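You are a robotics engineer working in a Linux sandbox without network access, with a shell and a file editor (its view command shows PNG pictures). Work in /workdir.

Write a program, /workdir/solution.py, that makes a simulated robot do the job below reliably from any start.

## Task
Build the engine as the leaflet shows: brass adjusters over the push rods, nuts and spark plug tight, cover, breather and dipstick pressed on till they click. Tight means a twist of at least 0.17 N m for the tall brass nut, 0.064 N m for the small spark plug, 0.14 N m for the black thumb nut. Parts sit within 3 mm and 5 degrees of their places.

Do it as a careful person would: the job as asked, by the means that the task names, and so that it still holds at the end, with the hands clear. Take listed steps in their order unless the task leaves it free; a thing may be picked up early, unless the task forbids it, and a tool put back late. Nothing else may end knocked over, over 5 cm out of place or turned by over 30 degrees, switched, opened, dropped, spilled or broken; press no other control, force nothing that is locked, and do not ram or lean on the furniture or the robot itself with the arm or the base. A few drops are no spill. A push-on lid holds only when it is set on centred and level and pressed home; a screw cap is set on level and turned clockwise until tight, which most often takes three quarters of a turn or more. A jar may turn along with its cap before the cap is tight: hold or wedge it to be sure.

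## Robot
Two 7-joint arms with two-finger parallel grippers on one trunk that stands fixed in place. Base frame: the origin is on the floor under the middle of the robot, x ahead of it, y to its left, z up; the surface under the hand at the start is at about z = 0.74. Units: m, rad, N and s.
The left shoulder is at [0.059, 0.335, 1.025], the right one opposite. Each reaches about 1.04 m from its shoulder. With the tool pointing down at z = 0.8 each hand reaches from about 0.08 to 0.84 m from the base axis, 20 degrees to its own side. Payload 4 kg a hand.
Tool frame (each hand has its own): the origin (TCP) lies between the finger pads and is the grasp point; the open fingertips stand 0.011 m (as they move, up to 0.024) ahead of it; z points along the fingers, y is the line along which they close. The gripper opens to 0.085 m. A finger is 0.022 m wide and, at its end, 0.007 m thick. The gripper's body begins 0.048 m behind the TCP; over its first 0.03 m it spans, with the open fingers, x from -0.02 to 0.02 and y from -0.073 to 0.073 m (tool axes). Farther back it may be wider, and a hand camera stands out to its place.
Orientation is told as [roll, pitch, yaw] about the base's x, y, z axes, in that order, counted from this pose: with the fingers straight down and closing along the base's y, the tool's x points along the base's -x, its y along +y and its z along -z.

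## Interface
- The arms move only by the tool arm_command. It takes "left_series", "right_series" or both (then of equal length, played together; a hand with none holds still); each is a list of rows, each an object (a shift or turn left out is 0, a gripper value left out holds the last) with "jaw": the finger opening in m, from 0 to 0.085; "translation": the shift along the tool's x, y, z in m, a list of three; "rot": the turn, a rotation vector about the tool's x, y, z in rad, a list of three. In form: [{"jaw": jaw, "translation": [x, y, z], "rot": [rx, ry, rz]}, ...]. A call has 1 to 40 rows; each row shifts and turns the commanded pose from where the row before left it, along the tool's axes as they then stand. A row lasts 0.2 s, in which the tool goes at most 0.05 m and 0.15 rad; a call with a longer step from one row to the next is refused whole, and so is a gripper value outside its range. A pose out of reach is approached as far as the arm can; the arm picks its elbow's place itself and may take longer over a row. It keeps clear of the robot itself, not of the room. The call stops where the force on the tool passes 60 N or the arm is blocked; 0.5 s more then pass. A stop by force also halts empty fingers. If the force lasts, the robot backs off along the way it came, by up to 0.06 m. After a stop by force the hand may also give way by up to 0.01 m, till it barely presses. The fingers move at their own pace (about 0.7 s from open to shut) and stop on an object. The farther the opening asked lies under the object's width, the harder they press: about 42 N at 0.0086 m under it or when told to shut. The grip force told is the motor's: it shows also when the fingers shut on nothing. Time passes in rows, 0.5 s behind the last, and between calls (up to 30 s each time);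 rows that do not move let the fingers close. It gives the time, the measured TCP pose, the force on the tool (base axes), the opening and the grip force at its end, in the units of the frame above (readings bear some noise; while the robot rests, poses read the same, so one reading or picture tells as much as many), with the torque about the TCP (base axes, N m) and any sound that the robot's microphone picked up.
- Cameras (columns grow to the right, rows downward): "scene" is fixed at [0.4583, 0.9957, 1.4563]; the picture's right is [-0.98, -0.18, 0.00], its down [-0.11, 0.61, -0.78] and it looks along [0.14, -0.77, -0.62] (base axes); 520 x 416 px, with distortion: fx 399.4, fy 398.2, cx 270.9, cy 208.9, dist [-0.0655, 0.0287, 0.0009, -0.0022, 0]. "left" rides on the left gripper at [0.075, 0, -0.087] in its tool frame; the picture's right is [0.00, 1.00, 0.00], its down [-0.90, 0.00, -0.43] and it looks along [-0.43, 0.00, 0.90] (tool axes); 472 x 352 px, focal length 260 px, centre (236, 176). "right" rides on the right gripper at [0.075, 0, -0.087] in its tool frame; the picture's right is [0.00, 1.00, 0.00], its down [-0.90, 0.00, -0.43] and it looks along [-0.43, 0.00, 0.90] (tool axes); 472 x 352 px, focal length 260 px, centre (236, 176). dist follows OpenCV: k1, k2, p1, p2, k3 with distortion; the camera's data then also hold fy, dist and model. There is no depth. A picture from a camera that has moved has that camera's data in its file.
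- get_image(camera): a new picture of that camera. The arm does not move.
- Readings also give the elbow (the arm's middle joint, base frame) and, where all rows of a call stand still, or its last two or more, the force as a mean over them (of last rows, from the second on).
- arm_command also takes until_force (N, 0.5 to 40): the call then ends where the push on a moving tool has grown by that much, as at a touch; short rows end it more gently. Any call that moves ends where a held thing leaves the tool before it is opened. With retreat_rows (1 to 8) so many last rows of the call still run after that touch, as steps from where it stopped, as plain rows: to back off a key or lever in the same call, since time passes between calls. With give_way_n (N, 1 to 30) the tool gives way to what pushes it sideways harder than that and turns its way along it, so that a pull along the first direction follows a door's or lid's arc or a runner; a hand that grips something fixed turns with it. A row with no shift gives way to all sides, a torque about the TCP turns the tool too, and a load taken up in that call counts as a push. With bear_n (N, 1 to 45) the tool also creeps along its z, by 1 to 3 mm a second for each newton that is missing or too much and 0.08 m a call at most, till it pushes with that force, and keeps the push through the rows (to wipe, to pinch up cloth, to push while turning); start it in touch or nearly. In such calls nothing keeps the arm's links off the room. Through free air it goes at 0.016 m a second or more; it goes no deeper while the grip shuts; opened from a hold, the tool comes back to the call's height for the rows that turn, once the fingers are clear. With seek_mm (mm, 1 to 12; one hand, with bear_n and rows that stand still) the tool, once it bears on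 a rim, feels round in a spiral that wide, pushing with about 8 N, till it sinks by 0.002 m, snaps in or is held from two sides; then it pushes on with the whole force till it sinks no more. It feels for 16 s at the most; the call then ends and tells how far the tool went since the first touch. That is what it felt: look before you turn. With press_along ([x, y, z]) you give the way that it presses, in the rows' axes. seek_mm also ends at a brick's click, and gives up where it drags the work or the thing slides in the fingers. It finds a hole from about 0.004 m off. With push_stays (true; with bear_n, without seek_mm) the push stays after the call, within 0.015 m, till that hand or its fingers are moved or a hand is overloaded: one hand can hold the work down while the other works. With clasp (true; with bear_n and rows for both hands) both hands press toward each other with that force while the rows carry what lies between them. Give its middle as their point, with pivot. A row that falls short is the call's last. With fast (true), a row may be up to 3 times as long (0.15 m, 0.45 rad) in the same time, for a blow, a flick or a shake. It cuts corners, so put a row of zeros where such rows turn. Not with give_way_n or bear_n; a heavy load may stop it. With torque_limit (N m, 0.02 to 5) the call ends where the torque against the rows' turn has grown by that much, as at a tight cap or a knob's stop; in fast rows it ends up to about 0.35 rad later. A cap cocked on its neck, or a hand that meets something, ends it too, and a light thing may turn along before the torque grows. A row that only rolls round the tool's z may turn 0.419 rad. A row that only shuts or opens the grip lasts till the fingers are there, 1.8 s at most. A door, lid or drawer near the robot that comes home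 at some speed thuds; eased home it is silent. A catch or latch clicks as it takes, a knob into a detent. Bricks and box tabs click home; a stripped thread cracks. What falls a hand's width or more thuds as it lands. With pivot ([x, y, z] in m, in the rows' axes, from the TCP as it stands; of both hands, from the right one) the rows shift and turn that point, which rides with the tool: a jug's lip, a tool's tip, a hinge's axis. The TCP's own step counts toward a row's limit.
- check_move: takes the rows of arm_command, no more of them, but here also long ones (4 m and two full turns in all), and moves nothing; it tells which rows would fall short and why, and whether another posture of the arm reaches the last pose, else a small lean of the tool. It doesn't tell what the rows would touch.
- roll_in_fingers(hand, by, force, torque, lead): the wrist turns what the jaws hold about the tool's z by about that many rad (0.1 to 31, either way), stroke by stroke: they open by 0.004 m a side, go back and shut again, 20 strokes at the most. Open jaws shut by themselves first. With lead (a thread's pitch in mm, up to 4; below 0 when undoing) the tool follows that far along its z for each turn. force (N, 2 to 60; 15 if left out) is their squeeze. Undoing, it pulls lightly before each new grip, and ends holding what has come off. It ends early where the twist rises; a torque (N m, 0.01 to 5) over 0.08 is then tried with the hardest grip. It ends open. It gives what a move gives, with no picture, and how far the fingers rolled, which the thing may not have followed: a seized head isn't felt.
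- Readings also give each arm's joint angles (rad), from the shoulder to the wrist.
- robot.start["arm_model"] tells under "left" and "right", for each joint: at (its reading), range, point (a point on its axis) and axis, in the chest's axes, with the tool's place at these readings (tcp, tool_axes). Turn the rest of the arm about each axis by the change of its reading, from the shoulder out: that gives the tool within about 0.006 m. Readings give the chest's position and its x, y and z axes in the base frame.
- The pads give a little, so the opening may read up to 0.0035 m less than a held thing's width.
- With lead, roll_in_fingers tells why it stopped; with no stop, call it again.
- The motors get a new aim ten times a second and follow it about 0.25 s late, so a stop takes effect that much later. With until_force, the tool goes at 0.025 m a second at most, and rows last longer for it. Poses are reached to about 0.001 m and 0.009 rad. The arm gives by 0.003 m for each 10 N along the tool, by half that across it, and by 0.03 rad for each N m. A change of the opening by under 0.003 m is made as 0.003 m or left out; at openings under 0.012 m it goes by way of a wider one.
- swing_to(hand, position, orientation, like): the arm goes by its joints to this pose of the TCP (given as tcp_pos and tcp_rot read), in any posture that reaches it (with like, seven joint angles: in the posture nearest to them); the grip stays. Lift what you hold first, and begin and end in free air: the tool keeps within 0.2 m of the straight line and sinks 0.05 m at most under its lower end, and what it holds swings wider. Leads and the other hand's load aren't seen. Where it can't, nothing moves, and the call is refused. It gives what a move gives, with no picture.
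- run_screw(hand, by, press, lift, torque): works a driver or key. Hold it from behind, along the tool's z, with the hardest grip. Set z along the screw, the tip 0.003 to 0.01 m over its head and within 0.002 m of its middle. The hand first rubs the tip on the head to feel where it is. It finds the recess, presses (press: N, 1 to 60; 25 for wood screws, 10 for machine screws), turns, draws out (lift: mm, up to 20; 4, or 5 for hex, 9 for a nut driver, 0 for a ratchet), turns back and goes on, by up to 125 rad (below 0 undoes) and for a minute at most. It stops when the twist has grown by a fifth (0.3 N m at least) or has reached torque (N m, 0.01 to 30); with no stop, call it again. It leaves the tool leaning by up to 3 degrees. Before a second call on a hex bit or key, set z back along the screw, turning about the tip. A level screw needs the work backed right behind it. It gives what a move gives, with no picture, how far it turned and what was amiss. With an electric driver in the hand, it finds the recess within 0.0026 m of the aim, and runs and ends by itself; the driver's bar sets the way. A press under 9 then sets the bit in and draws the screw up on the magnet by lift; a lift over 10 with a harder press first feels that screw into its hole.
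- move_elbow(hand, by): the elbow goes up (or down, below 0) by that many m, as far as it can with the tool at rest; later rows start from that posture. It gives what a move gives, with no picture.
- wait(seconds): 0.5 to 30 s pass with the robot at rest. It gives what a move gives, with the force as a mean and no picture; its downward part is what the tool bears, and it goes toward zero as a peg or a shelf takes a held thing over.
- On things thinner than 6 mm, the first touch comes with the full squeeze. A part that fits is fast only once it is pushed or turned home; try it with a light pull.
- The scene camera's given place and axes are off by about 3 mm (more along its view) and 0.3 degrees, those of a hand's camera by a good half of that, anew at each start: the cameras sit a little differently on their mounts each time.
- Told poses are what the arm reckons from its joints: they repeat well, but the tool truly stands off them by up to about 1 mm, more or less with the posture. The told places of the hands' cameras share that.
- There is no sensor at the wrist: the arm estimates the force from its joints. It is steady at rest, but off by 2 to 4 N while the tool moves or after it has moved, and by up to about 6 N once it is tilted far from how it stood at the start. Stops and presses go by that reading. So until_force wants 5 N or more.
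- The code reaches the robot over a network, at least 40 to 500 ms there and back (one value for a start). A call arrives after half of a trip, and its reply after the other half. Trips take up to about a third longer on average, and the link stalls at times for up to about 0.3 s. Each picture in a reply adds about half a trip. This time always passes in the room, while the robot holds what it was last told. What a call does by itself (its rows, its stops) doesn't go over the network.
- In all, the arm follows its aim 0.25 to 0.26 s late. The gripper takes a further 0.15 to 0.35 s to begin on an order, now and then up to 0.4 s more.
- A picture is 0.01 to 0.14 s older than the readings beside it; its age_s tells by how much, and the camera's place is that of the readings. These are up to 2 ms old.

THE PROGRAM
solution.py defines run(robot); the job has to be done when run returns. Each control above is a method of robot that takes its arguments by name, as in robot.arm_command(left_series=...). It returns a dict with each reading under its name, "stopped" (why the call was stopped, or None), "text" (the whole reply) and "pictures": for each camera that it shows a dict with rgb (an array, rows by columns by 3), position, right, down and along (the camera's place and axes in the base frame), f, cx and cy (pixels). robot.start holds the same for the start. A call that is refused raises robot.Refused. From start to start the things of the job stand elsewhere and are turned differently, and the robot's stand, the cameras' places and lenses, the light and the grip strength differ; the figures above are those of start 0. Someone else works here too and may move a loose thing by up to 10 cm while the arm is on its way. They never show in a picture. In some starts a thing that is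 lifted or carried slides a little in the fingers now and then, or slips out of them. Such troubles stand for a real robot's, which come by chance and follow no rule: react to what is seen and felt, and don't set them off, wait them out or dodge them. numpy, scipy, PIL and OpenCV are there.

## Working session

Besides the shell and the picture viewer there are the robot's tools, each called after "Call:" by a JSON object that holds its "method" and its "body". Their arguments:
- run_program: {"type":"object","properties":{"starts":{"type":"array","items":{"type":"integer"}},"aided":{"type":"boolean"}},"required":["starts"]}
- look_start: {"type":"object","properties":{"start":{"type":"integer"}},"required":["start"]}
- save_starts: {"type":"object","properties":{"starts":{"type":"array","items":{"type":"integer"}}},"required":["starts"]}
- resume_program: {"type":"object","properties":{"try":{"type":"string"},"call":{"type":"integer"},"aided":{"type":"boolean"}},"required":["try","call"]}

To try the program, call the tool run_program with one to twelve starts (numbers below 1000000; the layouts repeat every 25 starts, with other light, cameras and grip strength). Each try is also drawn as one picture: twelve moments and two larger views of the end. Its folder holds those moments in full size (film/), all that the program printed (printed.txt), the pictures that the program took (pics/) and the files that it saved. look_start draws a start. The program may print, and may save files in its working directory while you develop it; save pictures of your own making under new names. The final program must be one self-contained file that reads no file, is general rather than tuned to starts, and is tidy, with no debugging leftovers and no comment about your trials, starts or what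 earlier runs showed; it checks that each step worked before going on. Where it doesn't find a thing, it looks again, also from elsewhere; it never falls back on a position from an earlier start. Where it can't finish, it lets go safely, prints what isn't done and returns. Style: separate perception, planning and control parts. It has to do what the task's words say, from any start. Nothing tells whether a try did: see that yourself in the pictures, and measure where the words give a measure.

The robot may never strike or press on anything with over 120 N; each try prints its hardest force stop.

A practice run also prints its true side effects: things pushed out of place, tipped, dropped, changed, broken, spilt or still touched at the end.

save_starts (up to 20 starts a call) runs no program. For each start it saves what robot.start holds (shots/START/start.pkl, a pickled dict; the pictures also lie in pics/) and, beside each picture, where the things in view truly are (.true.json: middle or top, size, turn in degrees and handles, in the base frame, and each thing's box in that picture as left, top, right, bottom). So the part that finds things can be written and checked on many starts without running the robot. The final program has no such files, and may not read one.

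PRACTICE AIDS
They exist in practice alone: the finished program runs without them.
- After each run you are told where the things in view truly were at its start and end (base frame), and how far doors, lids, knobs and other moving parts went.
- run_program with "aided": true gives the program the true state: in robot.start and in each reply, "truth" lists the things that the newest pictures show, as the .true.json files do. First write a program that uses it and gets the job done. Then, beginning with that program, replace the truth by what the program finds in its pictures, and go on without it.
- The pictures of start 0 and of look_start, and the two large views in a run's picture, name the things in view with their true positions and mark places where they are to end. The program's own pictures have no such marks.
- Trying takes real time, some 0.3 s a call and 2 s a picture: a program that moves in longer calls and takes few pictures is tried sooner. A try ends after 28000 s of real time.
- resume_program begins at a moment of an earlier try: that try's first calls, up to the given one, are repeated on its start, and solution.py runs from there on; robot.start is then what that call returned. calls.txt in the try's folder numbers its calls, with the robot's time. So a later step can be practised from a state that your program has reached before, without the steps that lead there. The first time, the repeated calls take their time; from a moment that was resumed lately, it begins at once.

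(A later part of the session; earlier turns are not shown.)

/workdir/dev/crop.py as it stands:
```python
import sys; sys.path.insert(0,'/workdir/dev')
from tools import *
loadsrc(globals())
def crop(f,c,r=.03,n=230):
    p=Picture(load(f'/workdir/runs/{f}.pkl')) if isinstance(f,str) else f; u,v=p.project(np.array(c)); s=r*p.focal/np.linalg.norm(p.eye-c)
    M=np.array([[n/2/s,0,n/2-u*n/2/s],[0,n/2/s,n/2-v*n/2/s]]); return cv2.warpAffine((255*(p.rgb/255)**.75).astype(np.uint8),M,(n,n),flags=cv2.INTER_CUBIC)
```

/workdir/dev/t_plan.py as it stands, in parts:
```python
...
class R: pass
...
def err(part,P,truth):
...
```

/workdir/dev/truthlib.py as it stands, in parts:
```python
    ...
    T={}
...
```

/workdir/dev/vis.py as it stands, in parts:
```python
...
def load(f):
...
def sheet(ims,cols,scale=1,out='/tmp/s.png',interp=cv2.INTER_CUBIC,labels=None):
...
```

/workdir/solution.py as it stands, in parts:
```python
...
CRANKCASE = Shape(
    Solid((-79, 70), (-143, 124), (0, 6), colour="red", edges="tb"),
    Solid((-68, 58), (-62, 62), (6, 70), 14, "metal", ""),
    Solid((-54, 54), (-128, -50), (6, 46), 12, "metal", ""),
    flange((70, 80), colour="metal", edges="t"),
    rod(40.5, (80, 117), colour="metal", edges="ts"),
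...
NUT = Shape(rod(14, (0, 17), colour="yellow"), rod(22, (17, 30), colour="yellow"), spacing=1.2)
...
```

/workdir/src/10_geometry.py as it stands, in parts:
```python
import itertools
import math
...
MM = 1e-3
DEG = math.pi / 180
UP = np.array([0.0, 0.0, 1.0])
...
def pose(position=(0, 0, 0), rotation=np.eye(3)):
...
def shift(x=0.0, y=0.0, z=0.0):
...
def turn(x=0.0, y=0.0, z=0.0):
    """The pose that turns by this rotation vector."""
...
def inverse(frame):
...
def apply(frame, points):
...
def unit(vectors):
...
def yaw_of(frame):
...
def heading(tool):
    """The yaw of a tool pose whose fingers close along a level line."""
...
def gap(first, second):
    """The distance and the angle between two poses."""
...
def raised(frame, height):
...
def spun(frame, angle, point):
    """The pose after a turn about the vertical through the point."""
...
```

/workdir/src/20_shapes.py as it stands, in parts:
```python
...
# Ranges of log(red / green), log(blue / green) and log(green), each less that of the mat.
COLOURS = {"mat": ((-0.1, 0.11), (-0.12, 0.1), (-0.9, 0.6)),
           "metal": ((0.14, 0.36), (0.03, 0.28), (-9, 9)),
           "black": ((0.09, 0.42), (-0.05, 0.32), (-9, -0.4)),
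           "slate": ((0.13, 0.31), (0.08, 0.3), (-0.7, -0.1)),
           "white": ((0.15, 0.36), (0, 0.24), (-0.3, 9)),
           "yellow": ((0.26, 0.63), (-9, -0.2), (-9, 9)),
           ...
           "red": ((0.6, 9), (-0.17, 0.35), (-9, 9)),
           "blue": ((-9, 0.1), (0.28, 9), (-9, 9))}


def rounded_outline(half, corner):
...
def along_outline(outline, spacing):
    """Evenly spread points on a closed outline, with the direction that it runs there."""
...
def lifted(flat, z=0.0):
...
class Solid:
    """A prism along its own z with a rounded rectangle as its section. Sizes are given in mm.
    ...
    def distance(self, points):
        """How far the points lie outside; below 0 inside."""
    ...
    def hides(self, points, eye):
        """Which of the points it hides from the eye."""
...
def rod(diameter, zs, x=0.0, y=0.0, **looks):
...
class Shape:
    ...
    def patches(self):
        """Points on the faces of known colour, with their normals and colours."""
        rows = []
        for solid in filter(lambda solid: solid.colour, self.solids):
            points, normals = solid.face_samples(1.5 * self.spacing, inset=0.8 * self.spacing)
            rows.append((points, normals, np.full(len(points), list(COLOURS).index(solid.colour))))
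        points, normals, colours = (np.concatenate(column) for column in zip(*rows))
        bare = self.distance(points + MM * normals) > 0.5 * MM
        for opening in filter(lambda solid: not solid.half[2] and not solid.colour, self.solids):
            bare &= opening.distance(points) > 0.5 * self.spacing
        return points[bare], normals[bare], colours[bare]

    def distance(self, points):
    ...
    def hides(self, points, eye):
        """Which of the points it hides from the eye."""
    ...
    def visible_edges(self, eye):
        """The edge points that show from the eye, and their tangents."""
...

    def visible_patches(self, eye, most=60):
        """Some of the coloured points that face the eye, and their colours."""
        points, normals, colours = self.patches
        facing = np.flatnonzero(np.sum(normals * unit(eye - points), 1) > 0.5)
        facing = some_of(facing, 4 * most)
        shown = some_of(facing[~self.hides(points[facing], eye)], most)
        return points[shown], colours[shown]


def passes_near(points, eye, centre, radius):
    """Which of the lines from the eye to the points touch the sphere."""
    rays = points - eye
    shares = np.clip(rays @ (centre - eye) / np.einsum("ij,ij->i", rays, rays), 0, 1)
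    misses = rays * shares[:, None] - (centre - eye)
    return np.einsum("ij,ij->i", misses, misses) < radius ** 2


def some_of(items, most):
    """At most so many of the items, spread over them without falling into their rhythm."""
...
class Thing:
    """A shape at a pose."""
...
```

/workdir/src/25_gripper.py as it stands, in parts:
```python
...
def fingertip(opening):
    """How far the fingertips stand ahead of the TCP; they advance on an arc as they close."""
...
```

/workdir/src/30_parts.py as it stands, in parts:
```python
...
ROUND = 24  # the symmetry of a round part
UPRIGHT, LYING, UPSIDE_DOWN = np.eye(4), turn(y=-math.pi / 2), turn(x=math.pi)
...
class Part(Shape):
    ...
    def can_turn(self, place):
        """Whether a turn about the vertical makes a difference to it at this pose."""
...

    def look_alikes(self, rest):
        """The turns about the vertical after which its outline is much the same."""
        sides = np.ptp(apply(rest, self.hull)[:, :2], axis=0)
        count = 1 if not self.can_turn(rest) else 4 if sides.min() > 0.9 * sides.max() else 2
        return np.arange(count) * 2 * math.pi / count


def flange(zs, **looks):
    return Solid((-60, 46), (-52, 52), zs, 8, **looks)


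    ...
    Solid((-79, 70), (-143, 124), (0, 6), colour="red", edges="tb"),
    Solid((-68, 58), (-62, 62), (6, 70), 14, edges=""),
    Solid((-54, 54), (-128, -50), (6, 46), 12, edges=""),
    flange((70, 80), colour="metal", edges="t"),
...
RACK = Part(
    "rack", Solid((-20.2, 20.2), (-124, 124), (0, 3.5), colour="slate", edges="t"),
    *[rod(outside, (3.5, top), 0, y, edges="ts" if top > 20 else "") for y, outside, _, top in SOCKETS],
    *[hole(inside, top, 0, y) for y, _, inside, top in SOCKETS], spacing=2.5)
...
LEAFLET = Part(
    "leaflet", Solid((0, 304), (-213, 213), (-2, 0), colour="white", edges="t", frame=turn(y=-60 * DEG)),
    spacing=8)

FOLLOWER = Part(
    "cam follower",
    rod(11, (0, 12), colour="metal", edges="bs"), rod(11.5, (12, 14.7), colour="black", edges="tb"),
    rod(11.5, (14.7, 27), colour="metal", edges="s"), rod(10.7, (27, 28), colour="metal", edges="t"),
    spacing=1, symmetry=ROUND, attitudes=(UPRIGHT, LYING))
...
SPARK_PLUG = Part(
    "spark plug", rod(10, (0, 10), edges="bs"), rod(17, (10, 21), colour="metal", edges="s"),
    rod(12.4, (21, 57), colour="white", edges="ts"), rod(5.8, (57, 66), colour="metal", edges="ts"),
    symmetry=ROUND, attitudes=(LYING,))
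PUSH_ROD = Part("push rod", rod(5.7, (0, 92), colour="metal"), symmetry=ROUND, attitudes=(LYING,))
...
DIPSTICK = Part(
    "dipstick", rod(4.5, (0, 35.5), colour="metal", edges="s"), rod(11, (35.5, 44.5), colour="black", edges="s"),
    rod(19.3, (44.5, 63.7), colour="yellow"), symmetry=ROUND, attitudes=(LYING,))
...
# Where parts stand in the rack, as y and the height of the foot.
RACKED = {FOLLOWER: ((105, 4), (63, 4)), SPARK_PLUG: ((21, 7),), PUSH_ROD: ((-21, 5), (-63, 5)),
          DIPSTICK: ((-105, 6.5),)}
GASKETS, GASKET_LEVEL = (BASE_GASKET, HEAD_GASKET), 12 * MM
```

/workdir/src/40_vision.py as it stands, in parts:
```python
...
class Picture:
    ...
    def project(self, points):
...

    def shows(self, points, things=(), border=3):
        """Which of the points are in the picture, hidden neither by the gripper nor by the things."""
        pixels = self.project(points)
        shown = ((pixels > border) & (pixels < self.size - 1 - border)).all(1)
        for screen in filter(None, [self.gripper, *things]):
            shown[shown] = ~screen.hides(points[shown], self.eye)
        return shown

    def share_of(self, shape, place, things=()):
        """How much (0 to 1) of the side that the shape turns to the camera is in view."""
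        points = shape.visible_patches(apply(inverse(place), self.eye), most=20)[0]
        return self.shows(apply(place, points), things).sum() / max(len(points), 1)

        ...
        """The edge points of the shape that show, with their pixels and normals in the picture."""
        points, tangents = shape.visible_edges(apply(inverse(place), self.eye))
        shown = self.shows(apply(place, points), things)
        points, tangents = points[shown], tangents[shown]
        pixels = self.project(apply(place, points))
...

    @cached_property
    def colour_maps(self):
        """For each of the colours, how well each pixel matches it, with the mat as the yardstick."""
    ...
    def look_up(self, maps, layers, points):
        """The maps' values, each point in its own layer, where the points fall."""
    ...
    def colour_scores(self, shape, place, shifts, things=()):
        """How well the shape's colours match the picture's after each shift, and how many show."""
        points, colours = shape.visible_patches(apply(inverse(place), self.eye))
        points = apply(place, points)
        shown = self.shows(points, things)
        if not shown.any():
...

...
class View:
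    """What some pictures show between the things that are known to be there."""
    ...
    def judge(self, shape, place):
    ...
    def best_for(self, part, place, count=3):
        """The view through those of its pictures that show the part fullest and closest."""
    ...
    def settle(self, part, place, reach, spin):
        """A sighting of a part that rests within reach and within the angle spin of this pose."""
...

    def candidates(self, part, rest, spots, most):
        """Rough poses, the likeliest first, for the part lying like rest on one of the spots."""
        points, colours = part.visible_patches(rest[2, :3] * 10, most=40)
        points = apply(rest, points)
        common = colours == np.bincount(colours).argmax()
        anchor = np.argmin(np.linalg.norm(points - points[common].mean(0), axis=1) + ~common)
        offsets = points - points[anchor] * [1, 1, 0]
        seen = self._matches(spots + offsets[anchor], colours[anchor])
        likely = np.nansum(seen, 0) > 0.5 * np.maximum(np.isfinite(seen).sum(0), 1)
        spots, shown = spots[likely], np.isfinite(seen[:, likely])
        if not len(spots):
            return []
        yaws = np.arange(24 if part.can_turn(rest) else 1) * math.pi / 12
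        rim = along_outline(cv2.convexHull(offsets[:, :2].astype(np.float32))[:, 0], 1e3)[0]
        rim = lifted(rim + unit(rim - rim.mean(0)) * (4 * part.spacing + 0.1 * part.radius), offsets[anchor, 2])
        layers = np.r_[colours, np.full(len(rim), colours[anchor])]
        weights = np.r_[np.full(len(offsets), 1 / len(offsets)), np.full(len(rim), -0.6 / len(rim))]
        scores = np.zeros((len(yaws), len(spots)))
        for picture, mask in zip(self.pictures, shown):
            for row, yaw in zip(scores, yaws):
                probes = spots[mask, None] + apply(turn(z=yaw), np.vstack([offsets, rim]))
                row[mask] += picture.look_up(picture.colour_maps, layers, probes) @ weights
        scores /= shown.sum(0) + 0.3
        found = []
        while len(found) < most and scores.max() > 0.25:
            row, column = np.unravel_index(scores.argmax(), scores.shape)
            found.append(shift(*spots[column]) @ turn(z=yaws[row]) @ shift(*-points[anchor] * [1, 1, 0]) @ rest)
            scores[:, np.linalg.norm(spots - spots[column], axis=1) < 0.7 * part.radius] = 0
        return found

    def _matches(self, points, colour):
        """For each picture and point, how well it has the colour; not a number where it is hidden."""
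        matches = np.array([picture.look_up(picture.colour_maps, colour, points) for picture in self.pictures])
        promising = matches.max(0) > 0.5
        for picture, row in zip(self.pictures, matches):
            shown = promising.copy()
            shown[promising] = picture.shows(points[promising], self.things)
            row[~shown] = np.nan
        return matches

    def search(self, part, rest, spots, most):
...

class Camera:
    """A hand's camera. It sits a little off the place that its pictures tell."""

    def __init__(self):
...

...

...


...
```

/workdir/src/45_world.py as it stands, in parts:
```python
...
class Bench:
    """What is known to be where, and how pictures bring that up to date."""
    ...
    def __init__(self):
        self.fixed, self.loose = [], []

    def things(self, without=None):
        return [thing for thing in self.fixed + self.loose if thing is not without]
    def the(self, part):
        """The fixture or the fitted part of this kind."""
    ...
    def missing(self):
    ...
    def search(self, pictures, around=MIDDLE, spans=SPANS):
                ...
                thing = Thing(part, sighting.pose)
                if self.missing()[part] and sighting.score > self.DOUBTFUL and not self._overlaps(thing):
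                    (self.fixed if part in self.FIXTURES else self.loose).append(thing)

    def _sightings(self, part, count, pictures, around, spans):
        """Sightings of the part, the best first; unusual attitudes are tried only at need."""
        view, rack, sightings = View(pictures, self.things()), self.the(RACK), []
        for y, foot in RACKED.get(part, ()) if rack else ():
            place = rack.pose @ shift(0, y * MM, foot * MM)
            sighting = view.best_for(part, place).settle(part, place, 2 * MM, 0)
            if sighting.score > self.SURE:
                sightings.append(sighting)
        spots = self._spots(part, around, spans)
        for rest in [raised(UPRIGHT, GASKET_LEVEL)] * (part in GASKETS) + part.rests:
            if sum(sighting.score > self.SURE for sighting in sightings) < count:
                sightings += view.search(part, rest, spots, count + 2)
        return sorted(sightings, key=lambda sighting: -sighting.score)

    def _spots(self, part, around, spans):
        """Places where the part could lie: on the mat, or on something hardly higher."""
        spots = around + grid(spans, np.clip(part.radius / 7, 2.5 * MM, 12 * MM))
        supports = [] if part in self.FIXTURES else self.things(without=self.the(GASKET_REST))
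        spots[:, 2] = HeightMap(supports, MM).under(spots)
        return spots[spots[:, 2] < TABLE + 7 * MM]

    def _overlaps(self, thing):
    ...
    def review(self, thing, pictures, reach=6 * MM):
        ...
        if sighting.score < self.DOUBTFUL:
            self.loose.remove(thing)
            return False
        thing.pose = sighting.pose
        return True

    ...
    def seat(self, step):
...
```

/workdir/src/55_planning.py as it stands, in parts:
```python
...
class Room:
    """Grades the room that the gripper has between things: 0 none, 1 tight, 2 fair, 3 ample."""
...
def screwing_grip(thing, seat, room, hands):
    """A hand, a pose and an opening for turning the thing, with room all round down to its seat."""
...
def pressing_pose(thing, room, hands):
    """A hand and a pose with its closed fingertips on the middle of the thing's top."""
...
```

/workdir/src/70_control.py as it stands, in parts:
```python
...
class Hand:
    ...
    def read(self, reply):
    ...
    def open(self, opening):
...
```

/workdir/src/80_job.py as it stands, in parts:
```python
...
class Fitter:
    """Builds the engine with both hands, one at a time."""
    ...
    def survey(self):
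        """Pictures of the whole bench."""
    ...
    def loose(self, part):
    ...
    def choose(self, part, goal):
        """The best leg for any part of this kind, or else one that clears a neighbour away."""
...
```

View /tmp/s.png

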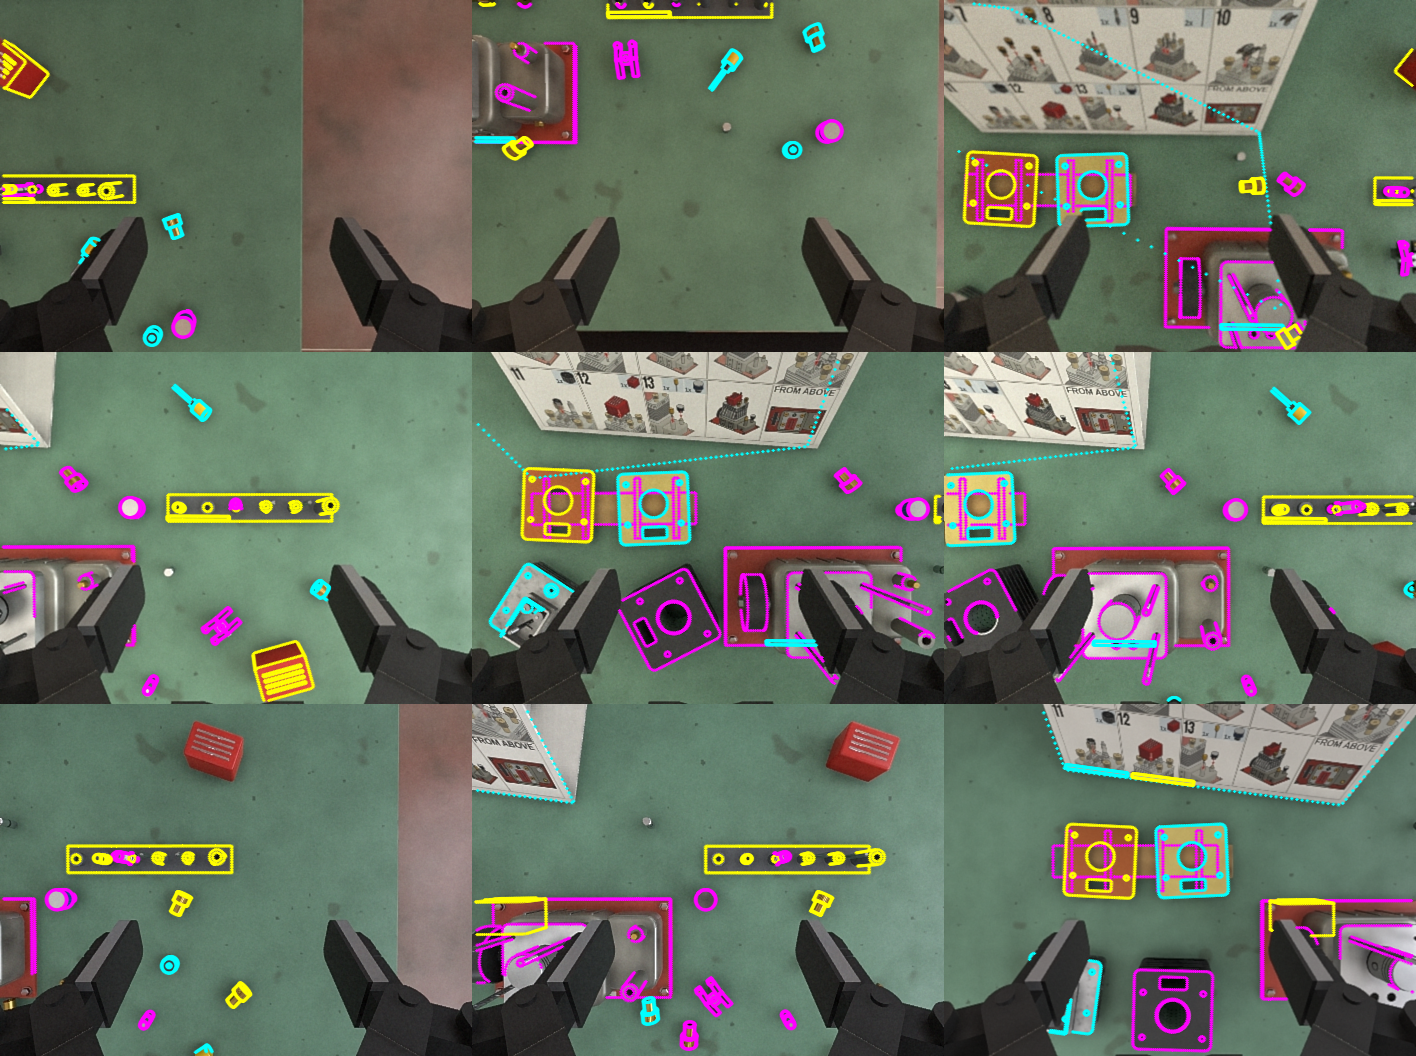

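```bash
cd /workdir && python3 - <<'E'
p='/workdir/src/40_vision.py'; s=open(p).read()
i=s.index('    def candidates(self, part, rest, spots, most):'); j=s.index('class Camera:')
s=s[:i]+'''    def candidates(self, part, rest, spots, most):
        """Rough poses, the likeliest first, for the part lying like rest on one of the spots:
        its colours show inside its outline, and its main colour does not go on outside."""
        points, colours, halo = part.seen_from_above(rest)
        main = np.bincount(colours).argmax()
        own = points[colours == main]
        anchor = own[np.argmin(np.linalg.norm(own - own.mean(0), axis=1) + 1.2 * np.maximum(own[:, 2] - 0.06, 0))]
        centring = shift(-anchor[0], -anchor[1], 0)
        seen = self._matches(spots + UP * anchor[2], main)
        likely = np.nansum(seen, 0) > 0.3 * np.maximum(np.isfinite(seen).sum(0), 1)
        spots, shown = spots[likely], np.isfinite(seen[:, likely])
        if not len(spots):
            return []
        count = max(24, round(part.radius / (5 * MM))) if part.can_turn(rest) else 1
        frames = [turn(z=2 * math.pi * k / count) @ centring for k in range(count)]
        scores = np.array([self._mean_match(spots, shown, apply(frame, points), colours)
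                           - 0.6 * self._mean_match(spots, shown, apply(frame, halo), main) for frame in frames])
        found = []
        while len(found) < most and scores.max() > 0.2:
            row, column = np.unravel_index(scores.argmax(), scores.shape)
            found.append(shift(*spots[column]) @ frames[row] @ rest)
            scores[:, np.linalg.norm(spots - spots[column], axis=1) < min(0.5 * part.radius, 0.04)] = 0
        return found

    def _matches(self, points, colour):
        """For each picture and point, how well it has the colour; not a number where it is hidden."""
        matches = np.array([picture.look_up(picture.colour_maps, colour, points) for picture in self.pictures])
        promising = matches.max(0) > 0.4
        for picture, row in zip(self.pictures, matches):
            shown = promising.copy()
            shown[promising] = picture.shows(points[promising], self.things)
            row[~shown] = np.nan
        return matches

    def _mean_match(self, spots, shown, offsets, colours):
        """For each spot, how well the points round it have their colours in the pictures that show it."""
        total, count = np.zeros(len(spots)), np.full(len(spots), 0.3 * len(offsets))
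        for picture, mask in zip(self.pictures, shown):
            probes = spots[mask, None] + offsets
            inside = picture.frames(probes)
            total[mask] += np.sum(picture.look_up(picture.colour_maps, colours, probes) * inside, 1)
            count[mask] += inside.sum(1)
        return total / count

    def search(self, part, rest, spots, most):
        """Sightings of the part lying like rest on one of the spots."""
        return [self.best_for(part, rough).identify(part, rough, min(3 * MM + part.radius / 4, 0.025))
                for rough in self.candidates(part, rest, spots, most)]

    def identify(self, part, rough, reach):
        """A sighting of the part within reach of the rough pose, which may be the wrong way round."""
        guesses = [spun(rough, angle, apply(rough, part.middle)) for angle in part.look_alikes(rough)]
        return max((self.settle(part, guess, reach, min(reach / part.radius, 0.4)) for guess in guesses),
                   key=lambda sighting: sighting.score)


'''+s[j:]
s=s.replace('''    def shows(self, points, things=(), border=3):
        """Which of the points are in the picture, hidden neither by the gripper nor by the things."""
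        pixels = self.project(points)
        shown = ((pixels > border) & (pixels < self.size - 1 - border)).all(1)
''','''    def frames(self, points, border=3):
        pixels = self.project(points)
        return ((pixels > border) & (pixels < self.size - 1 - border)).all(-1)

    def shows(self, points, things=()):
        """Which of the points are in the picture, hidden neither by the gripper nor by the things."""
        shown = self.frames(points)
''')
s=s.replace('''    @cached_property
    def edge_maps(self):''','''    def discounted(self, things):
        """The same picture, with less belief in the colours where the things may account for them."""
        masks = {is_red: np.zeros(self.size[::-1], np.uint8) for is_red in (False, True)}
        for thing in things:
            for body in thing.shape.bodies:
                corners = apply(thing.pose, body.corners)
                if apply(self.to_camera, corners)[:, 2].min() > 0.01:
                    outline = cv2.convexHull(np.rint(self.project(corners)).astype(np.int32))
                    cv2.fillConvexPoly(masks[body.colour == "red"], outline, 1)
        anything, red = (cv2.dilate(mask, np.ones((5, 5))) > 0 for mask in masks.values())
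        other = copy.copy(self)
        other.edge_maps, other.colour_maps = self.edge_maps, self.colour_maps.copy()
        for colour, layer in zip(COLOURS, other.colour_maps):
            layer[anything | red if colour == "red" else anything] *= 0.55
        return other

    @cached_property
    def edge_maps(self):''')
open(p,'w').write(s)
p='/workdir/src/10_geometry.py'; s=open(p).read()
s=s.replace('import itertools','import copy\nimport itertools'); open(p,'w').write(s)
p='/workdir/src/30_parts.py'; s=open(p).read()
i=s.index('    def look_alikes(self, rest):'); j=s.index('def flange(')
s=s[:i]+'''    def look_alikes(self, place):
        """The turns about the vertical after which it looks much the same, but is not."""
        if self.symmetry == ROUND:
            return (0, math.pi) if self.can_turn(place) else (0,)
        return np.arange(4 // self.symmetry) * math.pi / 2

    def seen_from_above(self, rest):
        """Coloured points on it and their colours, and points just outside its outline."""
        eye = rest[2, :3] * 10
        points, colours = self.visible_patches(eye, most=40)
        edges = apply(rest, self.visible_edges(eye)[0])
        outline = cv2.convexHull(edges[:, :2].astype(np.float32))[:, 0]
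        halo, tangents = along_outline(outline, 0.04)
        heights = edges[np.linalg.norm(edges[:, :2] - halo[:, None], axis=2).argmin(1), 2]
        halo = lifted(halo, heights) + np.cross(lifted(tangents), UP) * min(4 * MM + 0.1 * self.radius, 0.015)
        return apply(rest, points), colours, halo


'''+s[j:]
s=s.replace('''RACKED = {FOLLOWER: ((105, 4), (63, 4)), SPARK_PLUG: ((21, 7),), PUSH_ROD: ((-21, 5), (-63, 5)),
          DIPSTICK: ((-105, 6.5),)}''','''RACKED = {SPARK_PLUG: ((21, 7),), PUSH_ROD: ((-21, 5), (-63, 5))}''')
open(p,'w').write(s)
p='/workdir/src/45_world.py'; s=open(p).read()
i=s.index('    def _sightings('); j=s.index('    def _spots(')
s=s[:i]+'''    def _sightings(self, part, count, pictures, around, spans):
        """Sightings of the part, the best first; other attitudes than the usual one are tried at need."""
        things, rack, usual = self.things(), self.the(RACK), []
        view = View([picture.discounted(things) for picture in pictures], things)
        spots = self._spots(part, around, spans)
        rests = [raised(UPRIGHT, GASKET_LEVEL)] * (part in GASKETS) + part.rests
        if part in RACKED and rack:
            for y, foot in RACKED[part]:
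                place = rack.pose @ shift(0, y * MM, foot * MM)
                usual.append(View(pictures, things).best_for(part, place).settle(part, place, 2 * MM, 0))
        else:
            usual = view.search(part, rests.pop(0), spots, count + 3)
        ranked = [(sighting.score + 0.15, sighting) for sighting in usual]
        if sum(sighting.score > self.SURE for sighting in usual) < count:
            ranked += [(sighting.score, sighting) for rest in rests
                       for sighting in view.search(part, rest, spots, count + 2)]
        return [sighting for _, sighting in sorted(ranked, key=lambda pair: -pair[0])]

'''+s[j:]
s=s.replace("sighting.score > self.DOUBTFUL and not self._overlaps(thing)","sighting.score > self.DOUBTFUL - 0.05 and not self._overlaps(thing)")
open(p,'w').write(s)
E
export OMP_NUM_THREADS=1 OPENBLAS_NUM_THREADS=1; (python3 dev/t_plan.py 100 101 102 103 104 105 > /tmp/a.txt 2>&1 & python3 dev/t_plan.py 106 107 108 109 110 111 > /tmp/b.txt 2>&1; wait); cat /tmp/a.txt /tmp/b.txt
```

```text
100 34s missing [] | gasket rest 0.37/0.89 ; brass nut 0.27/0.97 1mm 2deg; cam follower 0.37/0.80 1mm 0deg; cam follower 0.25/0.88 185mm 0deg
101 38s missing [] | gasket rest 0.30/0.79 ; brass nut 0.33/0.96 1mm 2deg; brass nut 0.31/0.98 1mm 0deg; cam follower 0.49/0.68 2mm 0deg; cam follower 0.30/1.00 2mm 0deg
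102 42s missing [] | push rod 0.58/0.97 412mm 90deg; cam follower 0.39/0.73 2mm 0deg; cam follower 0.40/0.63 1mm 0deg
103 42s missing [] | brass nut 0.33/0.96 0mm 2deg; brass nut 0.30/1.00 1mm 0deg; cam follower 0.47/0.67 1mm 0deg; cam follower 0.38/0.74 2mm 0deg
104 43s missing [] | push rod 0.51/1.00 395mm 90deg; push rod 0.39/0.73 2mm 0deg; brass nut 0.32/0.99 2mm 3deg; brass nut 0.36/0.86 1mm 2deg; rocker 0.38/0.78 1mm 0deg; cam follower 0.40/0.70 1mm 0deg; cam follower 0.36/0.61 2mm 0deg
105 41s missing [] | gasket rest 0.39/0.86 ; rocker 0.42/0.74 1mm 0deg; cam follower 0.47/0.66 2mm 0deg; cam follower 0.41/0.71 1mm 0deg
106 35s missing [] | gasket rest 0.44/0.77 ; brass nut 0.27/0.95 1mm 1deg; cam follower 0.29/0.95 157mm 0deg; cam follower 0.42/0.49 1mm 0deg
107 37s missing [] | gasket rest 0.26/0.73 ; rocker 0.41/0.76 0mm 1deg
108 43s missing ['gasket rest'] | cam follower 0.36/0.70 1mm 0deg
109 39s missing [] | gasket rest 0.36/0.94 ; brass nut 0.31/0.97 1mm 2deg; cam follower 0.33/1.00 0mm 0deg
110 45s missing [] | push rod 0.53/0.99 411mm 90deg; push rod 0.41/0.48 1mm 0deg; brass nut 0.32/0.98 1mm 1deg; brass nut 0.32/0.97 1mm 2deg; rocker 0.43/0.76 1mm 0deg; cam follower 0.44/0.68 2mm 0deg
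111 47s missing [] | push rod 0.46/0.97 413mm 90deg; push rod 0.42/0.99 402mm 90deg; brass nut 0.34/0.94 2mm 135deg; cam follower 0.34/0.67 0mm 0deg
```

```bash
cd /workdir && cat > /tmp/d.py <<'E'
exec(open('/workdir/dev/t_plan.py').read().split("if __name__")[0])
PARTS={p.name:p for p in Bench.SEARCH_ORDER}
ims=[]
for s,part in ((111,PUSH_ROD),(102,PUSH_ROD),(100,FOLLOWER),(106,FOLLOWER),(111,NUT)):
    f,pics,truth=seen(s); th=[Thing(PARTS[n],P) for n,P in pickle.load(open(f'/tmp/bench{s}.pkl','rb'))]; oth=[t for t in th if t.shape is not part]
    bad=[t.pose for t in th if t.shape is part and max(err(part,t.pose,truth))>8][:1]
    good=[Q for _,sh,Q in truth if sh is part]; good=sorted(good,key=lambda Q:-min(gap(Q,t.pose)[0] for t in th if t.shape is part))[:1]
    for P in bad+good:
        v=View(pics,oth).best_for(part,P); a=v.settle(part,P,.002,0); print(s,part.name,apply(P,part.middle)*1e3,'%.2f/%.2f'%(a.edges,a.colours),[('%.2f/%.2f'%(b.edges,b.colours)) for b in [View([p],oth).judge(part,a.pose) for p in v.pictures]])
        ims+=[crop(p,apply(P,part.middle),.05,200) for p in v.pictures]
sheet(ims,6)
E
python3 /tmp/d.py
```

```text
111 push rod [494.84 215.11 748.83] 0.46/0.97 ['0.51/0.99', '0.41/0.94', '0.47/0.99']
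111 push rod [ 700. -183.  791.] 0.29/0.43 ['0.31/1.00', '0.30/0.53', '0.27/0.27']
102 push rod [546.95  64.63 748.83] 0.58/0.96 ['0.59/0.95', '0.56/0.93', '0.58/1.00']
102 push rod [ 750. -333.  791.] 0.40/0.65 ['0.26/1.00', '0.55/0.51', '0.00/0.00']
100 cam follower [493.84 116.61 760.  ] 0.25/0.88 ['0.14/0.92', '0.28/0.83', '0.33/0.89']
100 cam follower [632.  -7. 760.] 0.40/0.70 ['0.38/1.00', '0.22/1.00', '0.45/0.39']
106 cam follower [494.8  15.7 760. ] 0.29/0.93 ['0.23/0.99', '0.25/0.97', '0.38/0.88']
106 cam follower [616. -84. 760.] 0.37/0.80 ['0.44/1.00', '0.31/0.99', '0.36/0.59']
111 brass nut [483.45 135.56 750.91] 0.34/0.94 ['0.13/0.91', '0.32/0.92', '0.56/0.98']
111 brass nut [483. 134. 752.] 0.10/0.65 ['0.06/0.70', '0.15/0.64', '0.07/0.61']
```

View /tmp/s.png

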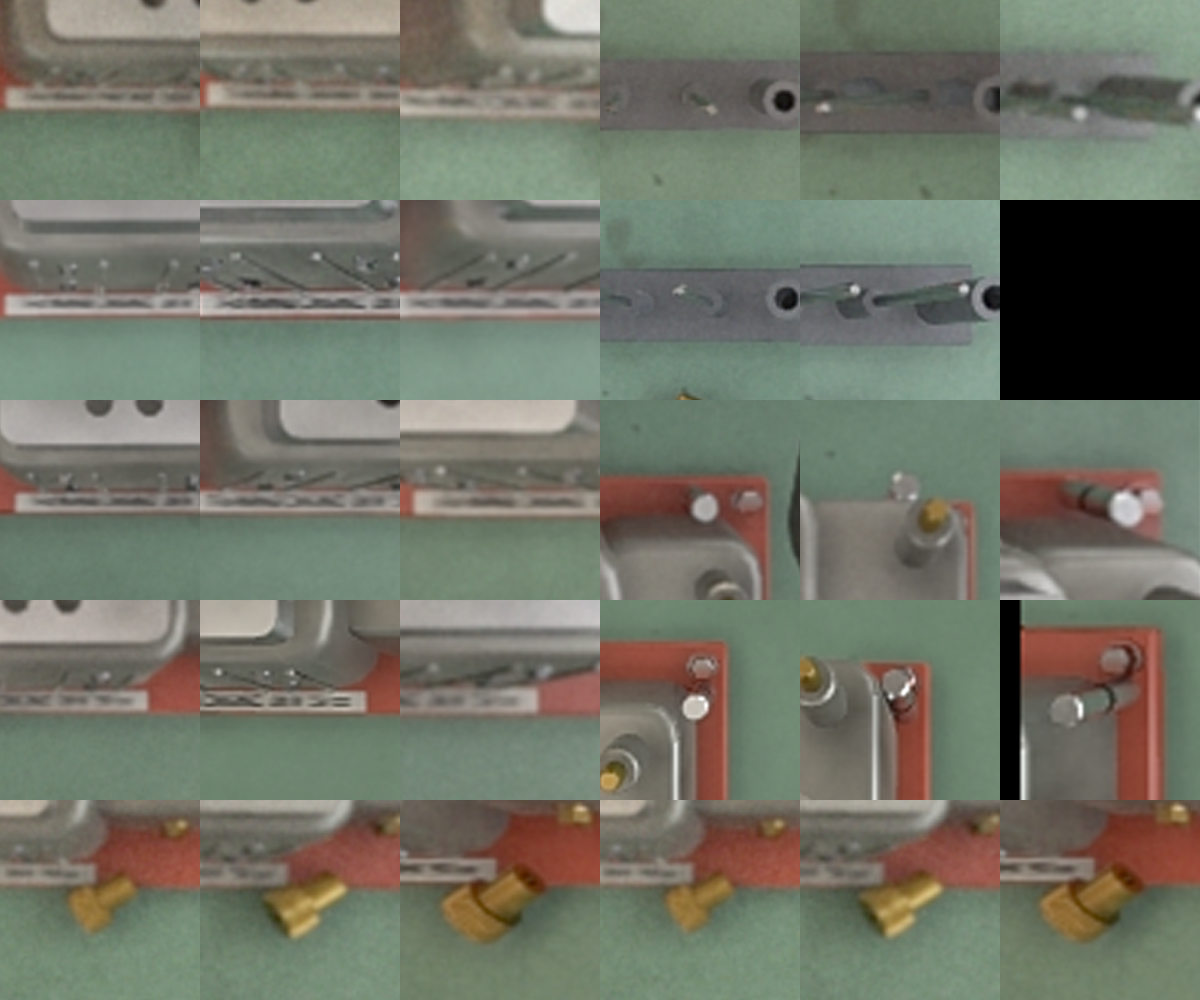

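```bash
cd /workdir && python3 - <<'E'
p='/workdir/src/20_shapes.py'; s=open(p).read()
s=s.replace('''           "metal": ((0.14, 0.36), (0.03, 0.28), (-9, 9)),
''','''           "metal": ((0.14, 0.36), (0.03, 0.28), (-9, 9)),
           "mirror": ((-0.1, 0.36), (-0.12, 0.28), (-9, 9)),
''')
i=s.index('    def visible_patches(self, eye, most=60):'); j=s.index('def passes_near(')
s=s[:i]+'''    def visible_patches(self, place, eye, most=60):
        """Some of its coloured points that face the eye when it is at this pose, and their colours.
        Steep metal faces mirror the mat."""
        points, normals, colours = self.patches
        eye = apply(inverse(place), eye)
        facing = some_of(np.flatnonzero(np.sum(normals * unit(eye - points), 1) > 0.5), 4 * most)
        shown = some_of(facing[~self.hides(points[facing], eye)], most)
        mirrors = (colours[shown] == COLOUR_NUMBERS["metal"]) & (normals[shown] @ place[2, :3] < 0.4)
        return apply(place, points[shown]), np.where(mirrors, COLOUR_NUMBERS["mirror"], colours[shown])


'''+s[j:]
s=s.replace("list(COLOURS).index(solid.colour)","COLOUR_NUMBERS[solid.colour]")
s=s.replace('''(0.28, 9), (-9, 9))}
''','''(0.28, 9), (-9, 9))}
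COLOUR_NUMBERS = {name: number for number, name in enumerate(COLOURS)}
''')
s=s.replace('''{"mat": ((-0.1, 0.11), (-0.12, 0.1), (-0.9, 0.6)),
           "metal"''','{"metal"')
open(p,'w').write(s)
p='/workdir/src/30_parts.py'; s=open(p).read()
s=s.replace('''        eye = rest[2, :3] * 10
        points, colours = self.visible_patches(eye, most=40)
        edges = apply(rest, self.visible_edges(eye)[0])''','''        points, colours = self.visible_patches(rest, 10 * UP, most=40)
        edges = apply(rest, self.visible_edges(10 * rest[2, :3])[0])''').replace("return apply(rest, points), colours, halo","return points, colours, halo")
s=s.replace('''    Solid((-68, 58), (-62, 62), (6, 70), 14, edges=""),
''','''    Solid((-78, -68), (-50, 50), (5, 6.2), edges=""),
    Solid((-68, 58), (-62, 62), (6, 70), 14, edges=""),
''')
s=s.replace('rod(11.5, (12, 14.7), colour="black", edges="tb")','rod(11.5, (12, 14.7), edges="tb")')
open(p,'w').write(s)
p='/workdir/src/40_vision.py'; s=open(p).read()
s=s.replace('''        points = shape.visible_patches(apply(inverse(place), self.eye), most=20)[0]
        return self.shows(apply(place, points), things).sum() / max(len(points), 1)''','''        points = shape.visible_patches(place, self.eye, most=20)[0]
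        return self.shows(points, things).sum() / max(len(points), 1)''')
s=s.replace('''        points, colours = shape.visible_patches(apply(inverse(place), self.eye))
        points = apply(place, points)
''','''        points, colours = shape.visible_patches(place, self.eye)
''')
open(p,'w').write(s)
E
export OMP_NUM_THREADS=1 OPENBLAS_NUM_THREADS=1; (python3 dev/t_plan.py 100 101 102 103 104 105 > /tmp/a.txt 2>&1 & python3 dev/t_plan.py 106 107 108 109 110 111 > /tmp/b.txt 2>&1; wait); cat /tmp/a.txt /tmp/b.txt
```

```text
100 40s missing [] | leaflet 0.41/0.54 ; gasket rest 0.37/0.89 ; brass nut 0.27/0.97 1mm 2deg; cam follower 0.20/0.97 574mm 90deg
101 36s missing [] | leaflet 0.16/0.61 ; gasket rest 0.30/0.79 ; brass nut 0.33/0.96 1mm 2deg; brass nut 0.31/0.98 1mm 0deg; cam follower 0.30/1.00 2mm 0deg
102 33s missing ['leaflet'] | 
103 34s missing [] | leaflet 0.27/0.65 ; brass nut 0.33/0.96 0mm 2deg; brass nut 0.30/1.00 1mm 0deg
104 33s missing ['leaflet'] | brass nut 0.32/0.99 2mm 3deg; brass nut 0.36/0.86 1mm 2deg
105 36s missing ['leaflet'] | gasket rest 0.39/0.86 
106 44s missing ['leaflet'] | gasket rest 0.44/0.77 ; brass nut 0.27/0.95 1mm 1deg; cam follower 0.18/1.00 389mm 0deg
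107 35s missing [] | gasket rest 0.26/0.73 ; rocker 0.41/0.78 0mm 1deg
108 33s missing ['leaflet', 'gasket rest'] | 
109 34s missing [] | leaflet 0.26/0.59 ; gasket rest 0.36/0.94 ; brass nut 0.31/0.97 1mm 2deg; cam follower 0.33/1.00 0mm 0deg
110 35s missing [] | leaflet 0.29/0.71 ; brass nut 0.32/0.98 1mm 1deg; brass nut 0.32/0.97 1mm 2deg
111 41s missing ['leaflet'] | push rod 0.30/1.00 1mm 0deg; push rod 0.48/1.00 422mm 90deg; brass nut 0.34/0.94 2mm 135deg; cam follower 0.34/0.97 0mm 0deg
```

```bash
cd /workdir && sed -i 's/unit(eye - points), 1) > 0.5)/unit(eye - points), 1) > 0.4)/' src/20_shapes.py && cat > /tmp/d.py <<'E'
exec(open('/workdir/dev/t_plan.py').read().split("if __name__")[0])
for s,part in ((100,FOLLOWER),(106,FOLLOWER),(111,PUSH_ROD),(108,GASKET_REST)):
    f,pics,truth=seen(s); B=f.bench; order=Bench.SEARCH_ORDER; B.SEARCH_ORDER=order[:order.index(part)]; B.search(pics)
    th=B.things(); v=View([p.discounted(th) for p in pics],th); sp=B._spots(part,B.MIDDLE,B.SPANS)
    print(s,part.name,'engine',B.the(CRANKCASE).pose[:3,3]*1e3,[ (Q[:3,3]*1e3).round() for _,sh,Q in truth if sh is part],B.missing()[LEAFLET])
    for c in v.candidates(part,part.rests[0],sp,8):
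        a=v.best_for(part,c).identify(part,c,min(.003+part.radius/4,.025)); print('  ',(apply(c,part.middle)*1e3).round(),round(yaw_of(c)/DEG),'->',(apply(a.pose,part.middle)*1e3).round(),round(yaw_of(a.pose)/DEG),'%.2f/%.2f'%(a.edges,a.colours))
E
python3 /tmp/d.py
```

```text
100 cam follower engine [569.4  100.95 740.  ] [array([ 645., -145.,  740.]), array([632.,  -7., 746.])] 0
   [ 642. -145.  754.] 0 -> [ 644. -144.  754.] 0 0.37/1.00
   [950. 110. 754.] 0 -> [959. 113. 754.] 0 0.13/1.00
   [ 472. -588.  754.] 0 -> [ 468. -588.  754.] 0 -0.06/0.91
   [960. 110. 754.] 0 -> [959. 113. 754.] 0 0.13/1.00
   [ 458. -585.  754.] 0 -> [ 457. -587.  754.] 0 -0.06/0.88
   [632.  -5. 760.] 0 -> [632.  -6. 760.] 0 0.40/0.53
   [ 397. -588.  754.] 0 -> [ 394. -587.  754.] 0 -0.05/0.89
   [ 425. -588.  754.] 0 -> [ 418. -588.  754.] 0 -0.07/0.85
106 cam follower engine [570.54  50.57 740.  ] [array([ 322., -261.,  740.]), array([616., -84., 746.])] 0
   [ 322. -260.  754.] 0 -> [ 323. -260.  754.] 0 0.42/1.00
   [952. 143. 754.] 0 -> [953. 146. 754.] 0 0.13/1.00
   [940. 143. 754.] 0 -> [933. 146. 754.] 0 0.10/1.00
   [617. -85. 760.] 0 -> [617. -84. 760.] 0 0.37/0.37
   [870. 138. 754.] 0 -> [876. 145. 754.] 0 0.09/1.00
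   [915. 138. 754.] 0 -> [919. 145. 754.] 0 0.09/1.00
   [825. 138. 754.] 0 -> [828. 145. 754.] 0 0.08/0.87
   [848. 138. 754.] 0 -> [854. 145. 754.] 0 0.07/0.95
111 push rod engine [570.64 199.21 740.  ] [array([ 700., -141.,  745.]), array([ 700., -183.,  745.])] 0
   [945. 189. 743.] 0 -> [931. 182. 743.] -1 0.40/0.99
   [971. 189. 743.] 0 -> [948. 184. 743.] 0 0.32/0.99
   [ 339. -496.  743.] 0 -> [ 357. -498.  743.] -180 0.30/0.80
   [ 313. -496.  743.] 0 -> [ 320. -500.  743.] -178 0.29/0.67
   [ 387. -497.  743.] 180 -> [ 363. -498.  743.] -180 0.29/0.79
   [ 286. -496.  743.] 0 -> [ 295. -495.  743.] 0 0.21/0.54
   [ 598. -497.  743.] 180 -> [ 612. -496.  743.] 180 0.26/0.52
   [ 624. -497.  743.] 180 -> [ 613. -496.  743.] 180 0.26/0.52
108 gasket rest engine [569.23  99.57 740.  ] [] 0
   [694. 418. 746.] -138 -> [706. 416. 746.] -40 0.03/0.30
```

```bash
cd /workdir && python3 - <<'E'
p='/workdir/src/20_shapes.py'; s=open(p).read()
s=s.replace('COLOURS = {"metal"','''COLOURS = {"mat": ((-0.1, 0.11), (-0.12, 0.1), (-0.9, 0.6)),
           "metal"''')
open(p,'w').write(s)
p='/workdir/src/30_parts.py'; s=open(p).read()
s=s.replace('''frame=turn(y=-60 * DEG)),
    spacing=8)''','''frame=turn(y=-60 * DEG)),
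    Solid((5, 200), (-215, 215), (0, 8), edges=""), spacing=8)''')
open(p,'w').write(s)
p='/workdir/src/40_vision.py'; s=open(p).read()
s=s.replace('''        """The same picture, with less belief in the colours where the things may account for them."""''','''        """The same picture, but where the things may account for the colours, these count for
        less, and the mat is not missed."""''')
s=s.replace('''        for thing in things:
            for body in thing.shape.bodies:
                corners''','''        for thing in [self.gripper, *things]:
            for body in thing.shape.bodies:
                corners''')
s=s.replace('''            layer[anything | red if colour == "red" else anything] *= 0.55
''','''            layer[anything | red if colour == "red" else anything] *= 0.65
        other.colour_maps[COLOUR_NUMBERS["mat"], anything | red] = 0.8
''')
s=s.replace("its colours show inside its outline, and its main colour does not go on outside.","its colours show inside its outline, and the mat outside.")
s=s.replace('''                           - 0.6 * self._mean_match(spots, shown, apply(frame, halo), main) for frame in frames])''','''                           * self._mean_match(spots, shown, apply(frame, halo), COLOUR_NUMBERS["mat"])
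                           for frame in frames])''')
s=s.replace("scores.max() > 0.2:","scores.max() > 0.15:")
open(p,'w').write(s)
p='/workdir/src/45_world.py'; s=open(p).read()
s=s.replace('''        self.fixed, self.loose = [], []
''','''        self.fixed, self.loose = [], []
        self.dismissed = []  # things that a closer look did not bear out
''')
s=s.replace('''        return [sighting for _, sighting in sorted(ranked, key=lambda pair: -pair[0])]
''','''        ranked = [(rank - 0.15 * self._dismissals(Thing(part, sighting.pose)), sighting) for rank, sighting in ranked]
        return [sighting for _, sighting in sorted(ranked, key=lambda pair: -pair[0])]

    def _dismissals(self, thing):
        return sum(other.shape is thing.shape and other.distance(thing.middle) < 5 * MM for other in self.dismissed)
''')
s=s.replace('''            self.loose.remove(thing)
            return False''','''            self.loose.remove(thing)
            self.dismissed.append(thing)
            return False''')
open(p,'w').write(s)
E
export OMP_NUM_THREADS=1 OPENBLAS_NUM_THREADS=1; (python3 dev/t_plan.py 100 101 102 103 104 105 > /tmp/a.txt 2>&1 & python3 dev/t_plan.py 106 107 108 109 110 111 > /tmp/b.txt 2>&1; wait); cat /tmp/a.txt /tmp/b.txt
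```

```text
100 39s missing [] | brass nut 0.27/0.98 1mm 2deg; cam follower 0.37/0.75 1mm 0deg
101 40s missing [] | brass nut 0.31/0.98 2mm 2deg; brass nut 0.33/0.89 1mm 2deg; cam follower 0.26/1.00 2mm 0deg
102 36s missing [] | 
103 37s missing [] | brass nut 0.30/0.98 1mm 0deg; brass nut 0.32/0.92 0mm 2deg; rocker 0.43/0.75 1mm 2deg
104 45s missing [] | gasket rest 0.43/0.71 ; brass nut 0.37/0.84 1mm 1deg; brass nut 0.32/0.95 2mm 3deg; rocker 0.38/0.87 1mm 0deg; cam follower 0.33/0.99 1mm 0deg
105 39s missing [] | rocker 0.42/0.78 1mm 1deg
106 39s missing [] | brass nut 0.25/0.94 1mm 1deg; cam follower 0.29/0.97 157mm 0deg
107 38s missing [] | brass nut 0.37/0.90 1mm 2deg; rocker 0.41/0.78 0mm 1deg
108 37s missing [] | 
109 37s missing [] | brass nut 0.31/0.96 2mm 1deg; cam follower 0.33/1.00 0mm 0deg
110 41s missing [] | brass nut 0.32/0.97 1mm 0deg; brass nut 0.32/0.93 1mm 2deg
111 42s missing [] | gasket rest 0.37/0.90 ; push rod 0.30/1.00 1mm 0deg; push rod 0.28/1.00 0mm 0deg; brass nut 0.33/0.84 2mm 136deg; cam follower 0.34/0.98 0mm 0deg
```

```bash
cd /workdir && cat > dev/t_route.py <<'E'
exec(open('/workdir/dev/t_plan.py').read().split("if __name__")[0])
PARTS={p.name:p for p in Bench.SEARCH_ORDER}
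def desc(T): return '%d/%d'%(heading(T)/DEG,np.degrees(np.arctan2(-T[2,0],-T[2,2]))*-1)
for s in map(int,sys.argv[1:]):
    r=R(); r.start=survey(s)[0]; f=Fitter(r); B=f.bench; t0=time.time(); out=[]
    for n,P in pickle.load(open(f'/tmp/bench{s}.pkl','rb')): (B.fixed if PARTS[n] in B.FIXTURES else B.loose).append(Thing(PARTS[n],P))
    for step in STEPS:
        goal=raised(B.seat(step),step.travel); txt=step.part.name.split()[-1][:4]+':'
        for k in range(4):
            try: leg=f.choose(step.part,raised(goal,step.drop))
            except Trouble as e: txt+='NONE'; B.loose.remove(f.loose(step.part)[0]); break
            txt+='%s%s(%s>%s c%.1f p%d,%d)'%('' if leg.thing.shape is step.part else '!'+leg.thing.shape.name,leg.hand.side[0],desc(leg.take.place@leg.hold.tool),desc(leg.leave.place@leg.hold.tool),leg.cost,round((leg.take.opening-leg.hold.width)*1e3),round((leg.leave.opening-leg.hold.width)*1e3))
            if leg.final: B.loose.remove(leg.thing); break
            leg.thing.pose=leg.leave.resting
        th=Thing(step.part,goal); room=Room(B.things()); B.fixed.append(th)
        try:
            if step.torque: h,T,o=screwing_grip(th,B.seat(step),room,f.hands); txt+=' s%s%s z%.0f'%(h.side[0],desc(T),(T[2,3]-fingertip(o-.01)-goal[2,3])*1e3)
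            elif step.travel: h,T=pressing_pose(th,room,f.hands); txt+=' p%s%s'%(h.side[0],desc(T))
        except Trouble as e: txt+=' FAIL '+str(e)
        th.pose=B.seat(step); out.append(txt)
    print(s,'%.0fs'%(time.time()-t0),' '.join(out),flush=True)
E
export OMP_NUM_THREADS=1 OPENBLAS_NUM_THREADS=1; (python3 dev/t_route.py 100 > /tmp/a.txt 2>&1 & python3 dev/t_route.py 111 > /tmp/b.txt 2>&1; wait); cat /tmp/a.txt /tmp/b.txt
```

```text
100 11s foll:l(90/29>-165/29 c2.0 p14,9) foll:l(0/0>89/0 c5.9 p5,5) gask:l(-87/0>-90/0 c0.6 p6,6) barr:l(81/0>-90/0 c0.6 p6,6) gask:l(86/0>89/0 c0.9 p6,6) head:l(43/0>179/0 c0.9 p14,14) nut:r(93/-30>-75/59 c4.2 p14,14) sl150/0 z17 nut:r(-138/-30>-60/59 c4.6 p14,14) sl135/0 z17 nut:l(-144/45>29/45 c9.4 p14,14)l(29/-45>74/45 c3.9 p14,9) sl150/0 z17 nut:!thumb nutl(105/14>0/14 c0.4 p14,14)NONE sl150/0 z17 plug:r(104/14>-120/14 c0.7 p14,14) sl150/0 z41 rod:r(-75/14>164/14 c1.4 p14,9) rod:r(-75/14>-135/14 c1.3 p14,9) rock:NONE nut:l(0/0>14/0 c0.3 p14,14) sl135/0 z3 cove:l(149/29>179/29 c3.4 p14,14) pl14/0 dips:r(-22/0>0/0 c6.8 p14,14)r(0/-30>-60/59 c4.1 p14,14) pl29/0 brea:r(-15/14>-45/14 c0.4 p14,14) pr135/0
111 10s foll:r(-30/14>179/14 c1.9 p14,14) foll:l(14/0>104/0 c4.3 p14,5) gask:l(-88/0>-90/0 c0.6 p6,6) barr:l(118/0>-90/0 c0.7 p6,6) gask:l(86/0>89/0 c0.9 p6,6) head:l(-27/0>179/0 c0.7 p14,14) nut:l(52/-45>74/45 c4.0 p9,14) sl150/0 z17 nut:r(-85/60>0/-29 c5.0 p14,14) sl150/0 z17 nut:r(-162/0>0/0 c6.2 p14,14)r(0/-45>-75/45 c3.2 p14,14) sl150/0 z17 nut:NONE sl150/0 z17 plug:l(104/29>59/29 c1.2 p14,14) sl150/0 z41 rod:r(-90/29>179/29 c2.0 p14,9) rod:r(-90/14>-135/14 c1.4 p14,9) rock:NONE nut:l(90/14>29/14 c0.5 p14,14) sl150/0 z3 cove:r(-128/45>179/45 c3.6 p14,14) pl29/0 dips:r(143/-30>-60/59 c4.3 p14,14) pl29/0 brea:r(-45/14>-75/14 c0.5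 p14,14) pl135/0
```

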